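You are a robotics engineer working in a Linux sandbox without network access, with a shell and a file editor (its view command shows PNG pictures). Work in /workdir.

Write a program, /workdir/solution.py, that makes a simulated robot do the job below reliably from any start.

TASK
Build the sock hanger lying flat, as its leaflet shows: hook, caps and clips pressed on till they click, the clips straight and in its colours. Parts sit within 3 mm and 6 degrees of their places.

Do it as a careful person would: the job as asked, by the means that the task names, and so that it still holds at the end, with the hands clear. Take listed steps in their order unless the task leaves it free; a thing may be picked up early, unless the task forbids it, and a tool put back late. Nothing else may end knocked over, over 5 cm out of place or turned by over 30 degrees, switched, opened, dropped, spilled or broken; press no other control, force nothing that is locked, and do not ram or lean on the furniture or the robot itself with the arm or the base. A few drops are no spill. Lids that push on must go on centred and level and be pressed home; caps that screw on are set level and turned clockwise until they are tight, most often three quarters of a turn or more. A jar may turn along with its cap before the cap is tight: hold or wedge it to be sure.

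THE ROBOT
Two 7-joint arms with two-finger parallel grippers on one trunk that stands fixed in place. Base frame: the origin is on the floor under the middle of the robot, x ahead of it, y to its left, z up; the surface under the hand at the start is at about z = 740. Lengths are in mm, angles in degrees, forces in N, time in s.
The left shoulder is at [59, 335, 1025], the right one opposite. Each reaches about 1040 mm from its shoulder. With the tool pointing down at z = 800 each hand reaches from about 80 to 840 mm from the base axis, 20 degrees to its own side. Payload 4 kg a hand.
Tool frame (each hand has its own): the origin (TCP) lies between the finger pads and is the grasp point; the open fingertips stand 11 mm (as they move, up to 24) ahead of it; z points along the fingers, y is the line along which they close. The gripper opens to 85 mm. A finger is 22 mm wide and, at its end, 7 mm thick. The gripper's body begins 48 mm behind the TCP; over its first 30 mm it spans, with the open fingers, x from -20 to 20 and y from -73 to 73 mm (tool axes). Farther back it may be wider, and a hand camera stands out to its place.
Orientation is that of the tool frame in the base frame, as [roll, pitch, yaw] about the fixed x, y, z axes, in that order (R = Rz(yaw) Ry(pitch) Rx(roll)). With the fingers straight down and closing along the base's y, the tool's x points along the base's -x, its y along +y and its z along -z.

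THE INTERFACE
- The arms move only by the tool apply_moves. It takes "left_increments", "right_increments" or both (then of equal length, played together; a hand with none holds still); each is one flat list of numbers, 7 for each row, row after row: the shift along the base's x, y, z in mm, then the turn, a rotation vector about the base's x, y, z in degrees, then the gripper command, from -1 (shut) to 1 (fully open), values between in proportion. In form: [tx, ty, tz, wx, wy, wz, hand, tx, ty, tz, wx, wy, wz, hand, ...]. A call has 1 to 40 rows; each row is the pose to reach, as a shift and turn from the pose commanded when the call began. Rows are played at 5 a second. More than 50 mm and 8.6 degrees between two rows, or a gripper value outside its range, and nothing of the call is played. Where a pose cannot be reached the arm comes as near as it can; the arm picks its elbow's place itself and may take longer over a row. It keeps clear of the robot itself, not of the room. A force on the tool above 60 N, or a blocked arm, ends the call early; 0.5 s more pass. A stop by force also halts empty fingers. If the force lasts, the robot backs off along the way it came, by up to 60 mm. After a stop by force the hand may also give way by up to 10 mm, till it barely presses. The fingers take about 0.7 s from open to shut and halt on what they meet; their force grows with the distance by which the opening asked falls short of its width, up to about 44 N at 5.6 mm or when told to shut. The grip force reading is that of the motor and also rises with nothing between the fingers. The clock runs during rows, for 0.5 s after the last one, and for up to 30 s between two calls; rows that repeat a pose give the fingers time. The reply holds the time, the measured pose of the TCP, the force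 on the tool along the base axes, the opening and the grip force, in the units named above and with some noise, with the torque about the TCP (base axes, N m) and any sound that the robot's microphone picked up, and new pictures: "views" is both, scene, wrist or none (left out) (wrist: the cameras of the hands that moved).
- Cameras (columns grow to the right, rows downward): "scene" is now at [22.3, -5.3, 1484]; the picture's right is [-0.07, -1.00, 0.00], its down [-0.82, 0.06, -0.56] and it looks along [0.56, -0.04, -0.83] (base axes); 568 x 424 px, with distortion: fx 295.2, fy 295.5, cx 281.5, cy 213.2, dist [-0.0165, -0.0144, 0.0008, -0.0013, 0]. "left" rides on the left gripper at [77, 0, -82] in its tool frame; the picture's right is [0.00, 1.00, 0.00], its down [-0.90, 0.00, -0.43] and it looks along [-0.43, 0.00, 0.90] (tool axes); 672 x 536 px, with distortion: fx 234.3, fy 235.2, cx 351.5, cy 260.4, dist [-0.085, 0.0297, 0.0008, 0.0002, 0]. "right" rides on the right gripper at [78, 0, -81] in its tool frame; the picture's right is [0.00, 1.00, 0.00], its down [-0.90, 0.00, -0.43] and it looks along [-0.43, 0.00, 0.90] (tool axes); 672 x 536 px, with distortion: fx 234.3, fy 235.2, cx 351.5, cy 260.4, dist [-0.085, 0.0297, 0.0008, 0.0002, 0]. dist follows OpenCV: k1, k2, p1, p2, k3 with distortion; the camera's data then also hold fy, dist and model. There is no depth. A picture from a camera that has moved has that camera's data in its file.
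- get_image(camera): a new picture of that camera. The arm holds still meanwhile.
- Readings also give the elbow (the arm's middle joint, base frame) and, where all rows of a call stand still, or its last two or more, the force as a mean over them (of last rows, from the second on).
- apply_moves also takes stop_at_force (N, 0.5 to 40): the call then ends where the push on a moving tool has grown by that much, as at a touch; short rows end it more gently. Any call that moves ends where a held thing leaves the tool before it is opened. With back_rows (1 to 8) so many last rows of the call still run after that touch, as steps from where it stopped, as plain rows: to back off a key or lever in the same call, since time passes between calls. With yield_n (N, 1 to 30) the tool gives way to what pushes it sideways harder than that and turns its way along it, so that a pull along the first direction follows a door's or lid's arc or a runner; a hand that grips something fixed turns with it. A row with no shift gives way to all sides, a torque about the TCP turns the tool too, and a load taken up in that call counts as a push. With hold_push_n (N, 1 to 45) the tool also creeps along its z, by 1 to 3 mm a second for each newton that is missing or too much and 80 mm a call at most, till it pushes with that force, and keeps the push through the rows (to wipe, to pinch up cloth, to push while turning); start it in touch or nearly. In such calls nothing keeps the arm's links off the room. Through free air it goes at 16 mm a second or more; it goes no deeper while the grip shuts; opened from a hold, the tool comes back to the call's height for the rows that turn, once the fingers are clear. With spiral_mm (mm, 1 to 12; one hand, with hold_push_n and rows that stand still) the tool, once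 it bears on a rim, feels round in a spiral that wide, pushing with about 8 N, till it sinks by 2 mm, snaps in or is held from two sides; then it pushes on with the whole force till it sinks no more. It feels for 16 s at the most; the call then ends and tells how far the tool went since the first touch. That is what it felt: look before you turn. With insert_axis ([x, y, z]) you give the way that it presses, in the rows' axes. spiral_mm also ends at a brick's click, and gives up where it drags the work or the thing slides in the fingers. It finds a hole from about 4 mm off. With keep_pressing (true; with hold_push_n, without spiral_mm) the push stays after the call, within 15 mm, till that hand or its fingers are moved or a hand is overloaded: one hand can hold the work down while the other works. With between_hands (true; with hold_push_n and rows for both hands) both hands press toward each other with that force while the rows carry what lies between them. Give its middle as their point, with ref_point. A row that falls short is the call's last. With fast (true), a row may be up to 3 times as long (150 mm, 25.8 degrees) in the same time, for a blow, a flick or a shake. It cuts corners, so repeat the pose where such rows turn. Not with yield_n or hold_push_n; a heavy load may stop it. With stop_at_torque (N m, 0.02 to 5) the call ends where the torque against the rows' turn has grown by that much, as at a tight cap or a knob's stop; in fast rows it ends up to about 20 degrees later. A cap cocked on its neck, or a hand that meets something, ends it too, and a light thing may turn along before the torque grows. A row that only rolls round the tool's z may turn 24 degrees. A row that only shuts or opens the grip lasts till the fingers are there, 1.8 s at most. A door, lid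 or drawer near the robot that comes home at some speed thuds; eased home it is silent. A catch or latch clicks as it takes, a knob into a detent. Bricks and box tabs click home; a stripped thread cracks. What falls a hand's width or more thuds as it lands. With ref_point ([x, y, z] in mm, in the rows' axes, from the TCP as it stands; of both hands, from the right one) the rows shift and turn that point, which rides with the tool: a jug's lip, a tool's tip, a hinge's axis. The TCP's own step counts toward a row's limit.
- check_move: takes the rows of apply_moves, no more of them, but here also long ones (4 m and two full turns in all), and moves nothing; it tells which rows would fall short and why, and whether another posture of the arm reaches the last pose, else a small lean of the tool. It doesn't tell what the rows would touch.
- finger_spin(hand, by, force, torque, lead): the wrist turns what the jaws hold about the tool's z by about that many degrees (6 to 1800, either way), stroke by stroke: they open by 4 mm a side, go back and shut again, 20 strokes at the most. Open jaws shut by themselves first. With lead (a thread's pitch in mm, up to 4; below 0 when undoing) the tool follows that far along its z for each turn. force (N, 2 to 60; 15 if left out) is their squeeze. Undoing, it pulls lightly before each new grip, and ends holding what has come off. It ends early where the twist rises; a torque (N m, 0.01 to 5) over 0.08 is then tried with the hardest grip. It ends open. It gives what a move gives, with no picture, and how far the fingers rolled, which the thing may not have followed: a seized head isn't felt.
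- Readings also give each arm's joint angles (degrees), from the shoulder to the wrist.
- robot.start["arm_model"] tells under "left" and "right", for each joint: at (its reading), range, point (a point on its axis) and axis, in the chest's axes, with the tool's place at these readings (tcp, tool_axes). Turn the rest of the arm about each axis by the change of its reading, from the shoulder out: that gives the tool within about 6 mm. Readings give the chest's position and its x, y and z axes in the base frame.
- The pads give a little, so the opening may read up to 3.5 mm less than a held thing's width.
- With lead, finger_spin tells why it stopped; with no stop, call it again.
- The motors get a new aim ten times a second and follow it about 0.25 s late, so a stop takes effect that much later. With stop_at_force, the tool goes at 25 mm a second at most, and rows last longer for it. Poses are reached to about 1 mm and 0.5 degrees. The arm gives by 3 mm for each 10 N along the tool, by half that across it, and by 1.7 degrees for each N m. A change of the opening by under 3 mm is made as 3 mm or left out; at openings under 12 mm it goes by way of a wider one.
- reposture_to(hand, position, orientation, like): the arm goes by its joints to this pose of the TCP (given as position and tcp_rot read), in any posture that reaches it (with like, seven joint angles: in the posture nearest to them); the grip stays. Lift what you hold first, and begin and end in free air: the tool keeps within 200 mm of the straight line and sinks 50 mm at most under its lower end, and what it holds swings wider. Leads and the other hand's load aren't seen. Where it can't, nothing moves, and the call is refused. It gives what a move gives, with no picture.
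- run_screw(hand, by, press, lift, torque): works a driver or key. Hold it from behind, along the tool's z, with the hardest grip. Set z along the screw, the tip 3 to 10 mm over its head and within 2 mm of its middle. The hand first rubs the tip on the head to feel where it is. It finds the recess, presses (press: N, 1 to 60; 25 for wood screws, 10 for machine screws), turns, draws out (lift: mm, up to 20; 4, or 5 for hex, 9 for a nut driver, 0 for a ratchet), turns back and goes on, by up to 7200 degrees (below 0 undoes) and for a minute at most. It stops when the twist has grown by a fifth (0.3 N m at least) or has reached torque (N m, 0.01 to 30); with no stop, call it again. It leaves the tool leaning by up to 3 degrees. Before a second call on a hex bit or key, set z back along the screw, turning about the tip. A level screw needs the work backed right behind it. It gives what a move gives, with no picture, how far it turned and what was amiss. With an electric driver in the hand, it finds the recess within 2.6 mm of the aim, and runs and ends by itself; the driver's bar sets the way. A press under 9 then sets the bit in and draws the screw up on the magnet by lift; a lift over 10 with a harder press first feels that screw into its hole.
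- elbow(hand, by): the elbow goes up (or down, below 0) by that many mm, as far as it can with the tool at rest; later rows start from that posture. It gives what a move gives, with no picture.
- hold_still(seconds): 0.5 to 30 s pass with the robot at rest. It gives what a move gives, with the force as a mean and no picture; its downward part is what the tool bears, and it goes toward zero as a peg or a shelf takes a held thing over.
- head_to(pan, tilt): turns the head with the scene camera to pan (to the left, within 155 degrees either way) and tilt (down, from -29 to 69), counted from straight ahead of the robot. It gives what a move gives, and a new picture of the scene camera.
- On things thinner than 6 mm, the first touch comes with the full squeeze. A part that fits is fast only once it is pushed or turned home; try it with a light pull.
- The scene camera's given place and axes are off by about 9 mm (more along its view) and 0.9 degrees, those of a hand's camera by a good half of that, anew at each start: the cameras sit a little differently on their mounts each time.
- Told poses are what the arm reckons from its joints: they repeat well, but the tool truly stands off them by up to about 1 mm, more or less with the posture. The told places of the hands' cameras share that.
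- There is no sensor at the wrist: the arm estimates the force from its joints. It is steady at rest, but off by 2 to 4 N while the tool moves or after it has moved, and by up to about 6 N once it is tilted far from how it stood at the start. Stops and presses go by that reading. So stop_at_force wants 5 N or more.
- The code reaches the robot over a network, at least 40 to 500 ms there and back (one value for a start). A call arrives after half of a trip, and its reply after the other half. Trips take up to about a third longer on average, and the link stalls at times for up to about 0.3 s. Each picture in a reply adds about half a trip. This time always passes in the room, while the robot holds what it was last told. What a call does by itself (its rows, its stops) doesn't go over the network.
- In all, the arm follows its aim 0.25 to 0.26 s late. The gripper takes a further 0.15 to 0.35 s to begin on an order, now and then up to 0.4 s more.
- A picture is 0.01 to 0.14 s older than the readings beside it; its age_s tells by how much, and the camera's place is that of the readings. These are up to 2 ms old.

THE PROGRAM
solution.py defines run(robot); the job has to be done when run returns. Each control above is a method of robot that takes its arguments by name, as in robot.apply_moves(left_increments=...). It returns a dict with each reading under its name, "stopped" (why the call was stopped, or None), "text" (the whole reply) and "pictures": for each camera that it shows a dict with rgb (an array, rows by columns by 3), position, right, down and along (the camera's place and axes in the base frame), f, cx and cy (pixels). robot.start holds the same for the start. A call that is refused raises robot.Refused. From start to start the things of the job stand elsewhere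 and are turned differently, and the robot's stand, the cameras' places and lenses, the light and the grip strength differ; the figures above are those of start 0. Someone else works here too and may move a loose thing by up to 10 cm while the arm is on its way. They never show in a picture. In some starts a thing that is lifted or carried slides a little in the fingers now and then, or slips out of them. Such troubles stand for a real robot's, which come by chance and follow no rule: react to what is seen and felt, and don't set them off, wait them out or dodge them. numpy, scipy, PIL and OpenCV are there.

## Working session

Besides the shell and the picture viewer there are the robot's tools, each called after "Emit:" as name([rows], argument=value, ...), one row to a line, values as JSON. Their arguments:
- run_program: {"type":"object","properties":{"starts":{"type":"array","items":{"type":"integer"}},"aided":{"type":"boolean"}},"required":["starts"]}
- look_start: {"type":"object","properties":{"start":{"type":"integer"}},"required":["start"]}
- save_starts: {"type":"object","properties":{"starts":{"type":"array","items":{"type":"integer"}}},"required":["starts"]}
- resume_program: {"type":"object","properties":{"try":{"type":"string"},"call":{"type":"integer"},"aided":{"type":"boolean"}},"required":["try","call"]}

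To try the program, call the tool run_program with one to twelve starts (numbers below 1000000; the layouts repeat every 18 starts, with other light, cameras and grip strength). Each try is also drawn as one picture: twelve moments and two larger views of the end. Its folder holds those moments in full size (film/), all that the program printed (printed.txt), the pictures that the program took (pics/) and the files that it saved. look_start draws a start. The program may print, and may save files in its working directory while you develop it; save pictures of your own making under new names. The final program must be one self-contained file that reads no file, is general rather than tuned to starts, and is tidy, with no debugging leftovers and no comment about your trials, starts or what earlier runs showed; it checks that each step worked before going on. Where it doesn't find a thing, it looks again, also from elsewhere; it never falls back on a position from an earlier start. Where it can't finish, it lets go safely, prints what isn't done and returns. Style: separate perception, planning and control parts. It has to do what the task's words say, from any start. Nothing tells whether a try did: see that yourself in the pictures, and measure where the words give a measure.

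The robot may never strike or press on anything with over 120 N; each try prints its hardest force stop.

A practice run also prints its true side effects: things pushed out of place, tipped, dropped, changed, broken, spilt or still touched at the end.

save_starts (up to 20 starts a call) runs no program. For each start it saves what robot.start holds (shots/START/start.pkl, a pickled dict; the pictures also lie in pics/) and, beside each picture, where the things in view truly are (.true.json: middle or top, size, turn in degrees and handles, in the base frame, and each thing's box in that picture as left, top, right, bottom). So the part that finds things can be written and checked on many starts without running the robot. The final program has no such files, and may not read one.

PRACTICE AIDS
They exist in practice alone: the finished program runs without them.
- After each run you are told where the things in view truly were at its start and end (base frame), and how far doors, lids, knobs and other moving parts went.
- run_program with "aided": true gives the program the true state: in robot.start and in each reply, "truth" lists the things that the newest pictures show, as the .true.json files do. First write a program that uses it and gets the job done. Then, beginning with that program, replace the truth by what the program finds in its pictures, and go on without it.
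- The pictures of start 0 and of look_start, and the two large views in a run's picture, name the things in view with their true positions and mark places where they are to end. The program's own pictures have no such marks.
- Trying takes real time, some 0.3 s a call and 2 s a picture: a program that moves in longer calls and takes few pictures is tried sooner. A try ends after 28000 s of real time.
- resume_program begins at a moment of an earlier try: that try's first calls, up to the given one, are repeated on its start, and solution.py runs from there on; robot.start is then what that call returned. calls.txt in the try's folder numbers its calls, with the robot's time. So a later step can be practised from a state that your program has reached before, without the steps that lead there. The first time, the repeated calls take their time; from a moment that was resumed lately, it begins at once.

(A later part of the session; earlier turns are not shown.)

```bash
cd /workdir; cat src/20_view.py src/24_layout.py
```

```text
# ======================================================================================
# Perception: pictures, colours and outlines
# ======================================================================================

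WOOD_TINT = np.array([0.20, 0.0, -0.35])  # log of the board's red and blue over its green
CONTRASTS = {  # the mix of red, green and blue in which a colour stands out from its surroundings
    'red': (1.0, -1.2, 0.0), 'yellow': (0.0, 0.75, -1.0), 'blue': (-0.8, 0.0, 1.0), 'teal': (-1.0, 1.0, 0.0),
    'white': (0.0, 0.0, 0.7), 'black': (-0.4, -0.5, 0.0)}


def ramp(value, middle, width):
    return np.clip((value - middle) / width + 0.5, 0, 1)


def sample(image, pixels):
    pixels = np.asarray(pixels, np.float32)
    return cv2.remap(image, pixels[..., 0], pixels[..., 1], cv2.INTER_LINEAR, borderMode=cv2.BORDER_REPLICATE)


def grown(mask, by):
    kernel = cv2.getStructuringElement(cv2.MORPH_ELLIPSE, (2 * abs(by) + 1,) * 2)
    return (cv2.dilate if by > 0 else cv2.erode)(mask.astype(np.uint8), kernel) > 0


@dataclass
class Camera:
    """What is learnt about a hand's camera: how it really sits, and its colour cast."""
    mount: np.ndarray = field(default_factory=lambda: np.eye(4))
    cast: np.ndarray = field(default_factory=lambda: np.zeros(3))
    calibrated: bool = False


class View:
    """A hand camera's picture, with the lens and the hand that took it."""

    def __init__(self, picture, camera, tool, width):
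        self.rgb, self.camera, self.tool, self.width = np.asarray(picture['rgb']), camera, tool, width
        axes = np.array([picture['right'], picture['down'], picture['along']], float).T
        self.told = shift(*picture['position'])
        self.told[:3, :3] = Rotation.from_matrix(axes).as_matrix()
        self.lens = np.array([[picture['f'], 0, picture['cx']],
                              [0, picture.get('fy', picture['f']), picture['cy']], [0, 0, 1]], float)
        self.distortion = np.array(picture.get('dist', np.zeros(5)), float)
        self.known = {}

    @property
    def pose(self):
        return self.told @ self.camera.mount

    def project(self, local):
        """The pixels of points given in the camera's own axes."""
        x, y = np.moveaxis(local[..., :2] / np.maximum(local[..., 2:], 1.0), -1, 0)
        k1, k2, p1, p2, k3 = self.distortion
        square = np.minimum(x * x + y * y, 4.0)
        radial = 1 + square * (k1 + square * (k2 + square * k3))
        bent = np.stack([x * radial + 2 * p1 * x * y + p2 * (square + 2 * x * x),
                         y * radial + 2 * p2 * x * y + p1 * (square + 2 * y * y)], -1)
        return np.clip(bent * np.diag(self.lens)[:2] + self.lens[:2, 2], -3000, 3000)

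    def pixels(self, points):
        return self.project(apply(inverse(self.pose), points))

    def rays(self, pixels):
        plane = cv2.undistortPointsIter(np.array(pixels, float).reshape(-1, 1, 2), self.lens, self.distortion,
                                        None, None, (3, 12, 1e-6)).reshape(-1, 2)
        return np.c_[plane, np.ones(len(plane))]

    def on_level(self, pixels, z):
        """The points at height z that are seen at these pixels."""
        rays = self.rays(pixels) @ self.pose[:3, :3].T
        return self.pose[:3, 3] + rays * (z - self.pose[2, 3]) / np.minimum(rays[:, 2:], -0.05)

    def draw(self, shape, local, zoom=1):
        """A shape's mask at a pose in the camera's axes, and its top left pixel; zoomed masks are cropped."""
        points, ends = apply(local, np.vstack(shape)), np.cumsum([len(solid) for solid in shape])
        corners, size = self.project(points), np.array(self.rgb.shape[1::-1])
        low = np.clip(np.floor(corners.min(0)) - 2, -4, size) if zoom > 1 else np.zeros(2)
        high = np.clip(np.ceil(corners.max(0)) + 3, low + 1, size + 4) if zoom > 1 else size
        mask = np.zeros((zoom * (high - low)).astype(int)[::-1], np.uint8)
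        corners = np.round((corners - low) * zoom * 16).astype(np.int32)
        for first, last, depth in zip([0, *ends], ends, np.minimum.reduceat(points[:, 2], [0, *ends[:-1]])):
            if depth > 5:
                cv2.fillConvexPoly(mask, cv2.convexHull(corners[first:last]), 1, cv2.LINE_8, 4)
        return mask, low

    def mask(self, shape, pose):
        return self.draw(shape, inverse(self.pose) @ pose)[0] > 0

    def silhouette(self, parts, margin=4):
        solids = [apply(part.pose, solid) for part in parts for solid in SHAPES[part.kind]]
        return grown(self.mask(solids, np.eye(4)), margin) if solids else np.zeros(self.rgb.shape[:2], bool)

    def share(self, part):
        """How much of a part is in free view."""
        return float(sample(self.clear, self.pixels(apply(part.pose, CLOUDS[part.kind][None, ::7]))).mean())

    def outline(self, shape, local):
        """Points on a shape's outline: their pixels, outward normals and places on the shape."""
        zoom, span = 4, 6
        mask, corner = self.draw(shape, local, zoom)
        loops = [loop[:, 0] / zoom + corner for loop in cv2.findContours(mask, cv2.RETR_LIST, cv2.CHAIN_APPROX_NONE)[0]
                 if len(loop) > 5 * span]
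        if not loops:
            return np.zeros((0, 2)), np.zeros((0, 2)), np.zeros((0, 3))
        pixels = np.vstack([(sum(np.roll(loop, i, 0) for i in range(-2, 3)) / 5)[::span] for loop in loops])
        along = np.vstack([(np.roll(loop, -span, 0) - np.roll(loop, span, 0))[::span] for loop in loops])
        normals = along[:, ::-1] * [-1, 1] / (np.linalg.norm(along, axis=1)[:, None] + 1e-9)
        corners = apply(local, np.vstack(shape))
        depths = corners[cKDTree(self.project(corners)).query(pixels)[1], 2:]
        return pixels, normals, apply(inverse(local), self.rays(pixels) * depths)

    def remembered(self, name, compute):
        key = name, self.camera.calibrated, self.camera.cast.tobytes()
            self.known[key] = compute()

    @property
    def clear(self):
        """The pixels that the hand doesn't hide."""
        def compute():
            clear = ~grown(self.mask(hand_shape(self.width), self.tool), 1 if self.camera.calibrated else 24)
            clear[[0, 1, -2, -1]] = clear[:, [0, 1, -2, -1]] = False
            return clear.astype(np.uint8)
        return self.remembered('clear', compute)

    @property
    def logs(self):
        """The log of red, green and blue, without the camera's cast."""
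        return self.remembered('logs', lambda: np.log(cv2.GaussianBlur(self.rgb.astype(np.float32), (0, 0), 0.7) + 8)
                               - self.camera.cast.astype(np.float32))

    def matte(self, colour):
        """How surely each pixel has a colour, from 0 to 1."""
        def compute():
            light = self.logs[..., 1]
            red, blue = self.logs[..., 0] - light, self.logs[..., 2] - light
            if colour == 'white':
                small = cv2.resize(light * 40, None, fx=0.25, fy=0.25, interpolation=cv2.INTER_AREA).astype(np.uint8)
                light = light - cv2.resize(cv2.medianBlur(small, 21), light.shape[::-1]) / np.float32(40)
            return {
                'red': lambda: ramp(red + 0.5 * blue, 0.22, 0.2),
                'yellow': lambda: np.minimum(ramp(-blue - 1.7 * red, 0.15, 0.14), ramp(red - 0.5 * blue, 0.25, 0.08)),
                'blue': lambda: ramp(blue, 0.05, 0.12),
                'teal': lambda: np.minimum(ramp(-red - 0.5 * blue, 0.2, 0.16), ramp(0.02, blue, 0.06)),
                'wood': lambda: np.minimum(ramp(-blue, 0.235, 0.08), ramp(0.32, red, 0.04)),
                'neutral': lambda: np.minimum(ramp(0.21, np.abs(blue), 0.08), ramp(0.2, np.abs(red), 0.08)),
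                'white': lambda: np.minimum(self.matte('neutral'), ramp(light, 0.1, 0.1)),
                'grey': lambda: 1 - self.matte('wood'),
            }[colour]().astype(np.float32)
        return self.remembered(colour, compute)

    def contrast(self, colour):
        def compute():
            light = cv2.GaussianBlur(self.rgb[..., 1].astype(np.float32), (0, 0), 15) + 20
            return np.exp(self.logs) @ np.float32(CONTRASTS[colour]) / light
        return self.remembered(colour + ' contrast', compute)

    def edges(self, colour, pixels, normals, reach):
        """How far out along each normal the edge of a thing of this colour lies, and how plain it is."""
        steps = np.arange(-2 * reach - 4, 2 * reach + 5) / 2
        lines = pixels[:, None] + normals[:, None] * steps[:, None]
        if colour == 'grey':
            profile = sample(self.logs, lines)
            drop = np.linalg.norm(profile[:, :-4] - profile[:, 4:], axis=2) * 2
        else:
            profile = sample(self.matte(colour) if reach > 2 and colour not in ('white', 'black')
                             else self.contrast(colour), lines)
            drop = (profile[:, :-4] - profile[:, 4:] + profile[:, 1:-3] - profile[:, 3:-1]) * 1.5
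        steps, rows = steps[2:-2], np.arange(len(pixels))
        best = np.argmax((drop * np.exp(-0.5 * (steps / reach) ** 2))[:, 1:-1], axis=1) + 1
        for _ in range(2):
            best = np.clip(best + np.argmax([drop[rows, best + i] for i in (-1, 0, 1)], 0) - 1, 1, len(steps) - 2)
        before, peak, after = (drop[rows, best + i] for i in (-1, 0, 1))
        offsets = steps[best] + np.clip((before - after) / np.minimum(before - 2 * peak + after, -1e-6), -1, 1) / 4
        return offsets, ramp(peak, 0.16, 0.2)

    def shows(self, pixels, normals, hidden=None):
        """Which outline points have a free view to both sides."""
        clear = self.clear if hidden is None else self.clear * ~hidden
        return sample(clear, pixels[:, None] + normals[:, None] * np.array([-1.5, 2.5])[:, None]).min(1) > 0


def align(targets, local_pose, spread, reaches):
    """Finds the parameters at which a thing's outline lies on the edges in the pictures.

    Each target is a view, a shape, its colour and the pixels that hide it. local_pose(parameters, view) is the
    thing's pose in that camera's axes, spread tells how far from zero each parameter may be, and reaches how many
    pixels each pass searches. Also returns the share of the outline that was found.
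    """
    count = len(spread)
    spread = np.append(spread, 0.15)  # the last parameter is by how many pixels blur swells the shape
    parameters, found = np.zeros(count + 1), 0.0
    for reach in reaches:
        slopes, offsets, weights = [], [], []
        for view, shape, colour, hidden in targets:
            local = local_pose(parameters[:count], view)
            pixels, normals, points = view.outline(shape, local)
            shown = view.shows(pixels, normals, hidden) if len(pixels) else np.zeros(0, bool)
            if shown.sum() < 8:
                continue
            pixels, normals, points = pixels[shown], normals[shown], points[shown]
            offset, weight = view.edges(colour, pixels + parameters[count] * normals, normals, reach)
            base = view.project(apply(local, points))
            moved = [view.project(apply(local_pose(parameters[:count] + step, view), points)) - base
                     for step in np.eye(count) * 0.05]
            slopes.append(np.c_[(np.array(moved) * normals).sum(2).T / 0.05, np.ones(len(points))])
            offsets.append(offset)
            weights.append(weight)
        if not slopes:
            return parameters[:count], 0.0
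        slopes, offsets, weights = np.vstack(slopes), np.hstack(offsets), np.hstack(weights)
        step = np.zeros(count + 1)
        for scale in np.array([1.0, 0.5, 0.3, 0.25, 0.25]) * reach:
            trust = weights / (1 + ((offsets - slopes @ step) / scale) ** 2)
            step = np.linalg.solve(slopes.T @ (slopes * trust[:, None]) + np.diag(spread ** -2.0),
                                   slopes.T @ (trust * offsets) - parameters / spread ** 2)
        parameters = parameters + step
        found = float(np.mean(weights * np.exp(-0.5 * (offsets - slopes @ step) ** 2)))
    return parameters[:count], found


def fit(targets, pose, pivot, spread, reaches):
    """Shifts and turns a pose onto the pictures. The six spreads are along and about the pivot's axes."""
    free = np.flatnonzero(spread)

    def posed(parameters):
        motion = np.zeros(6)
        motion[free] = parameters
        return pivot @ shift(*motion[:3]) @ turn(*motion[3:]) @ inverse(pivot) @ pose

    parameters, found = align(targets, lambda parameters, view: inverse(view.pose) @ posed(parameters),
                              np.array(spread)[free], reaches)
    return posed(parameters), found


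def calibrate(views, frame):
    """Finds how a camera really sits on its hand from its views of the frame, and with that the frame's pose."""
    camera, first = views[0].camera, views[0].camera.mount

    def posed(parameters):
        return (first @ shift(*parameters[:3]) @ turn(*parameters[3:6]),
                frame @ shift(*parameters[6:9]) @ turn(z=parameters[9]))

    def local_pose(parameters, view):
        mount, pose = posed(parameters)
        return inverse(view.told @ mount) @ pose

    parameters, found = align([(view, FRAME_FACE, 'white', None) for view in views], local_pose,
                              [8, 8, 8, 1, 1, 1, 20, 20, 8, 5], [20, 14, 10, 6, 4, 2, 2])
    camera.mount, frame = posed(parameters)
    return frame, found


# ======================================================================================
# Perception: the board, the frame and the leaflet
# ======================================================================================

class TopView:
    """A level grid onto which pictures are laid, to be searched for shapes."""

    def __init__(self, centre, half_size, step):
        self.step = step
        axes = [c + step * np.arange(-(half // step), half // step + 1) for c, half in zip(centre[:2], half_size)]
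        self.points = np.stack(np.meshgrid(*axes, [centre[2]], indexing='ij'), -1)[:, :, 0]

    def lay(self, view, image):
        """The image on the grid, and where the view is free."""
        pixels = view.pixels(self.points)
        return sample(image, pixels), sample(view.clear, pixels) > 0

    def mosaic(self, views, colour):
        """From -1 where the views agree that the colour is absent to 1 where it is there."""
        laid = [self.lay(view, 2 * view.matte(colour) - 1) for view in views]
        return np.float32(sum(image * seen for image, seen in laid) / np.maximum(sum(seen for _, seen in laid), 1))

    def stencil(self, shape, pose, margin):
        """A shape's footprint around the middle of a square with a margin."""
        solids = [apply(pose, solid)[:, 1::-1] / self.step for solid in shape]
        half = int(np.linalg.norm(np.vstack(solids), axis=1).max() + margin / self.step) + 1
        mask = np.zeros((8 * half + 4,) * 2, np.uint8)
        for solid in solids:
            cv2.fillConvexPoly(mask, cv2.convexHull(np.round((solid + half) * 4 + 1.5).astype(np.int32)), 1)
        return cv2.resize(np.float32(mask), None, fx=0.25, fy=0.25, interpolation=cv2.INTER_AREA)

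    def search(self, evidence, shape, pose, yaws, rim):
        """The x, y and yaw at which the shape is most plainly filled and its rim empty, and how plainly."""
        inside = self.stencil(shape, pose, rim)
        outside = grown(inside > 0.5, round(rim / self.step)) * (1 - inside)
        template = np.float32(inside / inside.sum() - outside / outside.sum()) / 2
        best = (-1.0,)
        for yaw in yaws:
            scores = cv2.filter2D(evidence, -1, rotated(template, yaw), borderType=cv2.BORDER_CONSTANT)
            index = np.unravel_index(np.argmax(scores), scores.shape)
            best = max(best, (float(scores[index]), *self.points[index][:2], yaw))
        return best[1:], best[0]


def rotated(template, yaw):
    middle = (len(template) - 1) / 2
    return cv2.warpAffine(template, cv2.getRotationMatrix2D((middle, middle), float(yaw), 1), template.shape[:2])


def level_fit(views, shape, colour, pose, reaches):
    return fit([(view, shape, colour, None) for view in views], pose, pose, [20, 20, 0, 0, 0, 5], reaches)


def find_board(views):
    """The middle of the wooden board's top, or None."""
    level = TABLE_HEIGHT + BOARD_THICKNESS
    grid = TopView((600, 0, level), (400, 760), 8)
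    (x, y, yaw), score = grid.search(grid.mosaic(views, 'wood'), BOARD, np.eye(4), np.arange(-15, 16, 3), 32)
    return level_fit(views, BOARD, 'wood', shift(x, y, level) @ turn(z=yaw), [14, 8, 4])[0] if score > 0.4 else None


def find_rim(views, board):
    """How much of the table lies before the board: it ends where the picture darkens along its whole width."""
    back, across = np.meshgrid(np.arange(4.0, 120.0), np.arange(-480, 480, 8.0), indexing='ij')
    points = apply(board, np.stack([-BOARD_DEPTH / 2 - back, across, 0 * back - BOARD_THICKNESS], -1))
    steps = []
    for view in views:
        pixels = view.pixels(points)
        logs, seen = sample(view.logs, pixels), sample(view.clear, pixels) > 0
        steps.append(np.where(seen[:-4] & seen[4:], np.tanh(5 * (logs[:-4] - logs[4:])[..., 2]), 0))
    return float(back[2 + np.argmax(np.hstack(steps).sum(1)), 0])


def measure_cast(view, board):
    """A camera's colour cast, from its view of the board."""
    logs, seen = TopView(place_of(board), (140, 400), 6).lay(view, view.logs)
    return view.camera.cast + np.median(logs[seen] - logs[seen][:, 1:2], axis=0) - WOOD_TINT


def find_frame(views, board):
    """The pose of the white frame, or None."""
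    grid = TopView(place_of(board) + RAIL_HEIGHT * UP, (180, 440), 3)
    best = (0.3, None)
    for view in views:
        (x, y, yaw), score = grid.search(grid.mosaic([view], 'white'), FRAME_FACE, np.eye(4), range(0, 360, 4), 9)
        if score > best[0]:
            best = score, level_fit([view], FRAME_FACE, 'white', shift(x, y, board[2, 3]) @ turn(z=yaw), [8, 4, 2])[0]
    return best[1]


def on_leaflet(across, up):
    """Points of the paper in the leaflet's axes: across runs to the reader's right from the middle."""
    across, up = np.broadcast_arrays(across, up)
    lean = np.radians(LEAFLET_LEAN)
    return np.stack([up * np.sin(lean), -across, up * np.cos(lean)], -1)


PAPER = [on_leaflet([x, x, x + 30, x + 30], [y, y + 33, y, y + 33])
         for x in np.arange(-LEAFLET_WIDTH / 2, LEAFLET_WIDTH / 2, 30) for y in np.arange(0, LEAFLET_HEIGHT, 33)]
LEAFLET_STAND = [tile * [1, 1.04, height] for tile in PAPER for height in (0, 0.33, 0.66, 1)]


def find_leaflet(view, board):
    """The middle of the leaflet's lower edge, where the bright paper meets the table, or None."""
    half, along, up = LEAFLET_WIDTH / 2, np.linspace(-190, 190, 16), np.linspace(15, 120, 8)
    inner = np.vstack([on_leaflet(along, 5), on_leaflet(half - 7, up), on_leaflet(7 - half, up)])
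    outer = np.vstack([on_leaflet(along, -7), on_leaflet(half + 7, up), on_leaflet(-7 - half, up)])
    light = cv2.GaussianBlur(view.logs[..., 1], (0, 0), 1.5)
    offsets = TopView((BOARD_DEPTH / 2 + 105, 0, -BOARD_THICKNESS), (80, 240), 5).points.reshape(-1, 1, 3)
    best = (0.4, None)
    for yaw in np.arange(-24, 24.1, 1.5):
        pixels = [view.pixels(apply(board, offsets + apply(turn(z=yaw), points))) for points in (inner, outer)]
        seen = sample(view.clear, pixels[0]) * sample(view.clear, pixels[1])
        scores = (seen * np.tanh(4 * (sample(light, pixels[0]) - sample(light, pixels[1])))).mean(1)
        if scores.max() > best[0]:
            best = scores.max(), board @ shift(*offsets[np.argmax(scores), 0]) @ turn(z=yaw)
    if best[1] is None:
        return None
    return level_fit([view], PAPER, 'white', best[1], [8, 4, 3])[0]


PLAN_MIDDLE, PLAN_ROWS, PLAN_SCALE = 102.0, (41.5, 17.5), 0.234  # the leaflet's drawing "from above"


def read_colours(view, leaflet):
    """The colours of the frame's and the bar's clips from left to right, or None."""
    step, reach = 0.5, 14.0
    across, up = np.meshgrid(PLAN_MIDDLE + np.arange(-55, 55, step), np.arange(-8, 66, step))
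    pixels = view.pixels(apply(leaflet, on_leaflet(across, up)))
    logs = sample(view.logs, pixels)
    logs = (logs - np.median(logs, axis=(0, 1))) * sample(view.clear, pixels)[..., None]
    strokes = cv2.blur(logs, (int(2.5 / step), int(9 / step)))
    tints = np.stack([strokes[..., 0] - strokes[..., 1], strokes[..., 2] - strokes[..., 1]], -1)
    rows = np.round((np.repeat(PLAN_ROWS, 6) - up[0, 0]) / step).astype(int)
    columns = np.round((PLAN_MIDDLE - PLAN_SCALE * np.tile(CLIP_PINS, 2) - across[0, 0]) / step).astype(int)
    dark, gap = -strokes[..., 1], round(PLAN_SCALE * CLIP_PINS[2] / step)
    shifts = itertools.product(range(-int(8 / step), int(8 / step)), range(-int(reach / step), int(reach / step)))
    down, right = max(shifts, key=lambda s: np.sum(
        2 * dark[rows + s[0], columns + s[1]] - dark[rows + s[0], columns + s[1] + gap]
        - dark[rows + s[0], columns + s[1] - gap] + 4 * np.linalg.norm(tints[rows + s[0], columns + s[1]], axis=1)))
    matches = tints[rows + down, columns + right] @ np.array([[1.0, 0.0], [0.1, -1.0], [-0.6, 0.8]]).T
    ranked = np.sort(matches, axis=1)
    if (ranked[:, 2] - ranked[:, 1]).min() < 0.06:
        return None
    colours = [CLIP_COLOURS[i] for i in np.argmax(matches, axis=1)]
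    return colours[:6], colours[6:]
```

```bash
cd /workdir; cat src/26_find.py src/30_scene.py
```

```text
# ======================================================================================
# Perception: the parts
# ======================================================================================

class Relief:
    """The height of the table, the board and some parts, on a 1 mm grid."""
    CORNER, SIZE = np.array([100, -900]), (1000, 1800)

    def __init__(self, board, rim, parts=()):
        self.board, self.rim = board, rim
        self.heights = np.full(self.SIZE, board[2, 3] - BOARD_THICKNESS, np.float32)
        solids = [apply(board, box(-BOARD_DEPTH / 2, BOARD_DEPTH / 2, -BOARD_WIDTH / 2, BOARD_WIDTH / 2, 0, 0)[0])]
        solids += [apply(part.pose, solid) for part in parts for solid in SHAPES[part.kind]]
        for solid in sorted(solids, key=lambda solid: solid[:, 2].max()):
            corners = np.round((solid[:, :2] - self.CORNER)[:, ::-1] * 16).astype(np.int32)
            cv2.fillConvexPoly(self.heights, cv2.convexHull(corners), float(solid[:, 2].max()), cv2.LINE_8, 4)

    def look_up(self, grid, points):
        index = np.clip(np.round(points[..., :2] - self.CORNER).astype(int), 0, np.array(self.SIZE) - 1)
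        return grid[index[..., 0], index[..., 1]]

    def at(self, points):
        return self.look_up(self.heights, points)

    @cached_property
    def spaces(self):
        level = self.board[2, 3]
        bare = (np.abs(self.heights - level) < 0.01) | (np.abs(self.heights - level + BOARD_THICKNESS) < 0.01)
        return cv2.distanceTransform(np.uint8(bare), cv2.DIST_L2, 3)

    def space(self, points):
        """The level distance to the nearest part."""
        return self.look_up(self.spaces, points)

    def on_board(self, points, margin=0.0):
        x, y, _ = np.moveaxis(np.abs(apply(inverse(self.board), points)), -1, 0)
        return (x < BOARD_DEPTH / 2 - margin) & (y < BOARD_WIDTH / 2 - margin)

    def on_table(self, points):
        x, y, _ = np.moveaxis(apply(inverse(self.board), points), -1, 0)
        return (-self.rim < x + BOARD_DEPTH / 2) & (x < BOARD_DEPTH / 2 + 200) & (abs(y) < TABLE_WIDTH / 2 - 25)

    def settle(self, kind, rest, x, y, yaw):
        """The pose in which a part comes to lie lowest with its middle over x, y."""
        pose = lying(kind, rest, x, y, yaw, 0.0)
        middle, points = apply(pose, MIDDLES[kind]), apply(pose, CLOUDS[kind])
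        under = self.at(points)
        if np.ptp(under) == 0:
            return shift(z=under[0]) @ pose
        slopes = np.linspace(-0.45, 0.45, 31)
        slopes = np.array(list(itertools.product(slopes, slopes)), np.float32)
        bearing = points[:, 2] < points[:, 2].min() + 11
        arms = np.float32(apply(turn(z=-yaw), points - middle)[bearing, :2])
        lifts = (np.float32(under - points[:, 2])[bearing] - slopes @ arms.T).max(1)
        best = np.argmin(lifts + np.linalg.norm(slopes, axis=1))
        tilt = apply(turn(z=yaw), np.degrees(np.arctan([slopes[best, 1], -slopes[best, 0], 0])))
        return shift(z=lifts[best]) @ turned_about(pose, middle, tilt)


def refit(view, relief, part, reaches, hidden=None):
    """The part as it lies according to this view, scored by its outline and its colour."""
    colour, pose, found = part.colour, part.pose, 0.0
    for reach in reaches:
        pivot = shift(*apply(pose, MIDDLES[part.kind]))
        spin = 0 if part.kind == 'cap' and part.rest != 1 else 15
        pose, found = fit([(view, SHAPES[part.kind], colour, hidden)], pose, pivot, [8, 8, 0, 0, 0, spin], [reach])
        if reach > 2:
            part = replace(part, pose=pose)
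            pose = relief.settle(part.kind, part.rest, *part.middle[:2], part.yaw)
    inside = view.mask(SHAPES[part.kind], pose)
    clear = view.clear > 0 if hidden is None else (view.clear > 0) & ~hidden
    if (inside & clear).sum() < 0.3 * inside.sum() + 10:
        return replace(part, pose=pose, score=0.0)
    if colour == 'black':
        return replace(part, pose=pose, score=found)
    if colour == 'grey':
        clear &= view.remembered('board', lambda: grown(view.mask(BOARD, relief.board), -3))
    filled, spilt = (view.matte(colour)[area & clear] for area in (inside, grown(inside, 6) & ~inside))
    return replace(part, pose=pose, score=(found + (filled.sum() + 16) / (len(filled) + 20)) / 2
                   - spilt.sum() / (len(spilt) + 20))


def best_fit(view, relief, guesses, hidden=None):
    """The one of several guesses at a part that matches the view best."""
    guesses = sorted((refit(view, relief, guess, [8, 5], hidden) for guess in guesses), key=lambda part: -part.score)
    guesses = [refit(view, relief, guess, [3, 2, 2], hidden) for guess in guesses[:4]]
    return max(guesses, key=lambda part: part.score + (0.04 if part.rest == 0 else 0))


def patches(mask, least):
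    """The pixels of each patch in a mask."""
    count, labels, stats, _ = cv2.connectedComponentsWithStats(mask.astype(np.uint8))
    return [np.argwhere(labels == i)[:, ::-1] for i in range(1, count) if stats[i, cv2.CC_STAT_AREA] >= least]


def find_coloured(view, relief, colour, wanted, hidden):
    """The clips, or the hook and the bar, at the places that are wanted."""
    level, parts = relief.board[2, 3] + 6, []
    mask = (view.matte(colour) > 0.5) & (view.clear > 0) & ~hidden
    queue = patches(grown(grown(mask, 1), -1), 60)
    while queue:
        pixels = queue.pop()
        points = view.on_level(pixels[::3], level)
        centre, sides, _ = cv2.minAreaRect(np.float32(points[:, :2]))
        centre, length = np.r_[centre, level], max(sides)
        if not 45 < length < 420 or not relief.on_table(centre) or not wanted(points).any():
            continue
        kind = 'clip' if colour != 'teal' else 'bar' if length > 150 else 'hook'
        image = np.full(mask.shape, -1, np.float32)
        image[pixels[:, 1], pixels[:, 0]] = 1
        grid = TopView(centre, [length / 2 + 25] * 2, 4 if kind == 'bar' else 2)
        evidence, seen = grid.lay(view, image)
        guesses, yaws = [], np.arange(0, 360, 3 if kind == 'bar' else 8)
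        for rest in range(len(RESTS[kind])):
            flat = lying(kind, rest, 0, 0, 0, 0)
            if rest == 0 or kind == 'hook':
                axis = grid.search(evidence * seen, SHAPES[kind], flat, yaws, 8)[0][2]
            for yaw in (axis,) if kind == 'hook' else (axis, axis + 180):
                place = grid.search(evidence * seen, SHAPES[kind], flat, yaw + yaws[:5] - yaws[2], 8)[0]
                guesses.append(Part(kind, colour, relief.settle(kind, rest, *place), rest))
        part = best_fit(view, relief, guesses, hidden)
        if part.score > 0.35:
            parts.append(part)
            queue += patches((image > 0) & ~grown(view.mask(SHAPES[kind], part.pose), 3), max(60, len(pixels) // 4))
    return parts


def edge_field(image):
    """The doubled direction of the edges as complex numbers, whose length nears 1 for plain edges."""
    slopes = [cv2.Sobel(image, cv2.CV_32F, *order, scale=0.125) for order in ((0, 1), (1, 0))]
    doubled = ((slopes[0] + 1j * slopes[1]) ** 2).sum(2)
    return doubled / (np.abs(doubled) + 0.025 ** 2)


def roundness(edges, step, radii):
    """How well the edges around each point follow circles of these radii."""
    half = int(max(radii) / step) + 2
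    offsets = step * (np.arange(-half, half + 1)[:, None] + 1j * np.arange(-half, half + 1))
    kernel = sum(np.exp(-0.5 * ((np.abs(offsets) - radius) / step) ** 2) / radius for radius in radii)
    kernel = kernel * np.exp(2j * np.angle(offsets)) * (offsets != 0) / kernel.sum()
    return sum(cv2.filter2D(np.float32(part(edges)), -1, np.float32(part(kernel))) for part in (np.real, np.imag))


def plain_edges(view, relief, hidden):
    """A grid under the camera, and on it the edges that no coloured part accounts for."""
    camera = place_of(view.pose)
    height = camera[2] - relief.board[2, 3]
    grid = TopView(camera - (height - 2) * UP, [1.1 * height + 60] * 2, max(1.0, height / 240))
    logs, seen = grid.lay(view, view.logs)
    coloured = sum(view.matte(colour) for colour in CLIP_COLOURS + ('teal',)) > 0.5
    seen &= grid.lay(view, np.uint8(grown(coloured, 4) | hidden))[0] == 0
    seen &= grown(relief.on_table(grid.points - 11 * UP), -4)
    x, y, _ = np.moveaxis(np.abs(apply(inverse(relief.board), grid.points)), -1, 0)
    seen &= np.abs(np.maximum(x - BOARD_DEPTH / 2, y - BOARD_WIDTH / 2)) > 2 + grid.step
    return grid, edge_field(logs) * seen


def find_links(view, relief, wanted, hidden):
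    """The grey links. They hardly differ from the table, so they are found by the run of their edges."""
    grid, edges = plain_edges(view, relief, hidden)
    layers = np.dstack([edges.real, edges.imag, roundness(edges, grid.step, (3.4, 9)),
                        grid.lay(view, view.matte('wood'))[0]]).astype(np.float32)

    def ahead(image, along, across=0.0):
        return np.roll(image, (round(along / grid.step), round(across / grid.step)), (0, 1))

    best, best_yaw = np.zeros(edges.shape, np.float32), np.zeros(edges.shape)
    for yaw in range(0, 180, 3):
        real, imaginary, eyes, wood = cv2.split(rotated(layers, -yaw))
        lines = -np.cos(np.radians(2 * yaw)) * real - np.sin(np.radians(2 * yaw)) * imaginary
        lines = cv2.dilate(cv2.blur(np.float32(lines), (1, int(90 / grid.step))), np.ones((1, 3)))
        lines -= 0.8 * np.maximum(np.maximum(ahead(lines, 100), ahead(lines, -100)), 0)
        eyes = cv2.dilate(eyes, np.ones((3, 3)))
        scores = (np.minimum(ahead(lines, 0, 6), ahead(lines, 0, -6)) + np.minimum(ahead(eyes, 48), ahead(eyes, -48))
                  - cv2.blur(wood, (3, int(90 / grid.step))))
        scores = rotated(scores, yaw)
        best_yaw[scores > best] = yaw
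        best = np.maximum(best, scores)
    best *= wanted(grid.points) & relief.on_table(grid.points)
    links = []
    while best.max() > 0.65 and len(links) < 2:
        index = np.unravel_index(np.argmax(best), best.shape)
        (x, y, _), yaw = grid.points[index], best_yaw[index]
        left = np.array([-np.sin(np.radians(yaw)), np.cos(np.radians(yaw))])
        guesses = [Part('link', 'grey', relief.settle('link', rest, *((x, y) + aside * left), yaw), rest)
                   for rest, aside in ((0, 0), (1, 0), (1, -4), (2, 0), (2, 4))]
        plain = relief.on_board(apply(guesses[0].pose, HULLS['link'])).all()
        links.append(best_fit(view, relief, guesses if plain else guesses[:1], hidden))
        best[np.linalg.norm(grid.points - grid.points[index], axis=2) < 45] = 0
    return links


def hole_depth(view, pose):
    """How much darker the middle of a cap's upper face is than its rim: plain where the cap is upside down."""
    top = apply(pose, MIDDLES['cap']) + 6 * UP
    angles = np.radians(np.arange(0, 360, 15))
    circle = np.c_[np.cos(angles), np.sin(angles), 0 * angles]
    light = sample(view.logs.mean(2), view.pixels(top + np.array([2.2, 3.0, 5.0, 6.0])[:, None, None] * circle))
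    return float(np.median(light[2:].mean(0) - light[:2].min(0)))


def find_caps(view, relief, wanted, hidden):
    """The black caps, as dark spots of their size."""
    grid, edges = plain_edges(view, relief, hidden)
    light = grid.lay(view, view.logs[..., 0])[0]
    size = int(25 / grid.step) | 1
    closed = cv2.morphologyEx(cv2.GaussianBlur(light, (0, 0), 1), cv2.MORPH_CLOSE, np.ones((size, size)))
    dark = cv2.GaussianBlur(closed - light, (0, 0), 4 / grid.step)
    scores = np.minimum(dark, 0.6) + cv2.GaussianBlur(roundness(edges, grid.step, (7.5, 9, 10.5)), (0, 0), 1)
    scores *= wanted(grid.points) & relief.on_table(grid.points)
    caps = []
    while scores.max() > 0.8 and len(caps) < 5:
        index = np.unravel_index(np.argmax(scores), scores.shape)
        x, y, _ = view.on_level(view.pixels(grid.points[index]), relief.at(grid.points[index]) + 6)[0]
        guesses = [Part('cap', 'black', lying('cap', rest, x, y, yaw, relief.at(np.array([x, y]))), rest)
                   for rest, yaw in [(0, 0), (2, 0)] + [(1, yaw) for yaw in range(0, 360, 30)]]
        cap = best_fit(view, relief, guesses, hidden)
        if cap.rest != 1:
            cap = refit(view, relief, guesses[int(hole_depth(view, cap.pose) > 0.45)], [5, 3, 2], hidden)
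        caps.append(cap)
        scores[np.linalg.norm(grid.points - grid.points[index], axis=2) < 16] = 0
    return caps


def find_held(view, part):
    """A part as it really lies between the fingers, given how it should."""
    pivot = view.tool @ shift(z=finger_reach(view.width) - 4)
    target, best = (view, SHAPES[part.kind], part.colour, None), None
    spread = [3, 0.5, 1, 0, 0, 0] if part.kind == 'cap' else [3, 0.5, 1, 0.5, 3, 2]
    for slid in (0, -6, 6):
        start = pivot @ shift(slid) @ inverse(pivot) @ part.pose
        pose, found = fit([target], start, pivot, spread, [8, 5, 3, 2, 2])
        if best is None or found > best.score + 0.1:
            best = replace(part, pose=pose, score=found)
        if best.score > 0.7:
            break
    return best


# ======================================================================================
# Perception: what is known of the scene
# ======================================================================================

class Scene:
    """Where the board, the leaflet, the loose parts and the growing hanger are."""

    def __init__(self, board, rim, frame):
        self.board, self.rim, self.leaflet = board, rim, None
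        self.frame, self.bar = Part('frame', 'white', frame), None
        self.loose, self.steps = [self.frame], []
        self.fresh = []  # the loose parts that the last picture showed closely
        self.passed_on = None  # the part that was laid down last

    @property
    def level(self):
        return self.board[2, 3]

    @property
    def slots(self):
        return [slot for step in self.steps for slot in step]

    def missing(self, kind):
        return [slot for slot in self.slots if slot.kind == kind and not slot.filled]

    def lacks(self, kind):
        return not self.steps or bool(self.missing(kind))

    def next_slots(self):
        """The empty slots of the first step that isn't finished."""
        return next((empty for step in self.steps if (empty := [slot for slot in step if not slot.filled])), [])

    def place(self, slot):
        base = {'frame': self.frame, 'bar': self.bar}.get(slot.base)
        return (self.board if base is None else base.pose) @ slot.seat

    def built(self):
        rails = {'frame': self.frame, 'bar': self.bar}
        return [rails.get(slot.kind) or Part(slot.kind, slot.colour, self.place(slot))
                for slot in self.slots if slot.filled]

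    def planned(self):
        """The parts of the finished hanger."""
        poses, parts = {'board': self.board}, []
        for slot in self.slots:
            settled = slot.kind == 'frame' and slot.filled
            poses[slot.kind] = self.frame.pose if settled else poses[slot.base] @ slot.seat
            parts.append(Part(slot.kind, slot.colour, poses[slot.kind]))
        return parts

    def relief(self, parts):
        return Relief(self.board, self.rim, parts)

    def others(self, part):
        return self.built() + [other for other in self.loose if other is not part]

    def fill(self, slot, part):
        slot.filled = True
        if slot.kind == 'bar':
            self.bar = part
        if part in self.loose:
            self.loose.remove(part)

    def take(self, part):
        self.loose.remove(part)
        self.fresh = []
        part.handled += 1

    def observe(self, view, focus, radius, held=None):
        """Brings the loose parts around a point up to date."""
        def wanted(points):
            return np.linalg.norm((points - focus)[..., :2], axis=-1) < radius

        known = self.built() + ([held] if held else [])
        relief, found = self.relief(self.built()), []
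        hidden = grown(view.mask(LEAFLET_STAND, self.leaflet), 6)
        for colour in CLIP_COLOURS + (('teal',) if self.lacks('bar') else ()):
            alike = [part for part in known if part.colour == colour]
            found += find_coloured(view, relief, colour, wanted, hidden | view.silhouette(alike))
        hidden |= view.silhouette(known + found + [self.frame])
        for kind, find in (('link', find_links), ('cap', find_caps)):
            if self.lacks(kind):
                found += find(view, relief, wanted, hidden)
                hidden |= view.silhouette(found)
        self.merge(view, focus, [part for part in found if view.share(part) > 0.8])

    def merge(self, view, focus, found):
        self.fresh = []
        for old in [part for part in self.loose if part is not self.frame]:
            near = [new for new in found if new.name == old.name and np.linalg.norm(new.middle - old.middle) < 30]
            close = np.linalg.norm((old.middle - focus)[:2]) < 50
            if near:
                new = min(near, key=lambda new: np.linalg.norm(new.middle - old.middle))
                found.remove(new)
                if old.kind == 'cap' and old.handled and old.rest == new.rest == 1 and abs(wrap(new.yaw - old.yaw)) > 90:
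                    new.pose = turned_about(new.pose, new.middle, 180 * UP)  # its two ends look alike from the side
                old.pose, old.rest, old.score = new.pose, new.rest, new.score
                self.fresh += [old] * bool(close)
            elif close and view.share(old) > 0.8:
                self.loose.remove(old)
        self.loose += found

    def track(self, view, rail, held=None):
        """Follows the frame or the bar as it shifts a little. Returns how well it was seen."""
        load = view.silhouette([held] if held else [], 3)
        hidden = load | view.silhouette([part for part in self.others(rail) if part is not rail], 3)
        targets = [(view, FRAME_FACE if rail is self.frame else SHAPES['bar'], rail.colour, hidden)]
        linked = [slot.seat[1, 3] for slot in self.slots if slot.kind == 'link' and slot.filled]
        for slot in self.slots:
            if slot.kind == 'cap' and slot.base == rail.kind and slot.seat[1, 3] in linked:
                shape, colour = (SHAPES['cap'], 'black') if slot.filled else (BARE_PIN, rail.colour)
                targets.append((view, [apply(slot.seat, solid) for solid in shape], colour, load))
        below = apply(inverse(rail.pose), place_of(view.pose))[1]
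        pose, found = fit(targets, rail.pose, rail.pose @ shift(0, below), [3, 3, 1, 0, 0, 1.5], [8, 5, 3, 2, 2])
        if found > 0.5:
            rail.pose = at_height(pose, self.level)
        return found

    def seat_error(self, view, slot):
        """How a mounted part lies in the axes of its place, and how well it was seen."""
        part = Part(slot.kind, slot.colour, self.place(slot))
        self.track(view, getattr(self, slot.base), part)
        place = self.place(slot)
        pose, found = fit([(view, SHAPES[slot.kind], slot.colour, None)], place, place,
                          [2, 2, 0, 0, 0, 0 if slot.kind == 'cap' else 5], [8, 5, 3, 2, 2])
        return inverse(place) @ pose, found

    def locate_work(self, view):
        """Finds the frame and the bar anew in a view from high up. Returns whether both were seen."""
        if self.track(view, self.frame) < 0.7:
            pose = find_frame([view], self.board)
            if pose is None:
                return False
            if self.bar and len(self.missing('link')) < 2:
                self.bar.pose = pose @ inverse(self.frame.pose) @ self.bar.pose
            self.frame.pose = pose
        return self.track(view, self.frame) > 0.6 and (self.bar is None or self.track(view, self.bar) > 0.6)
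```

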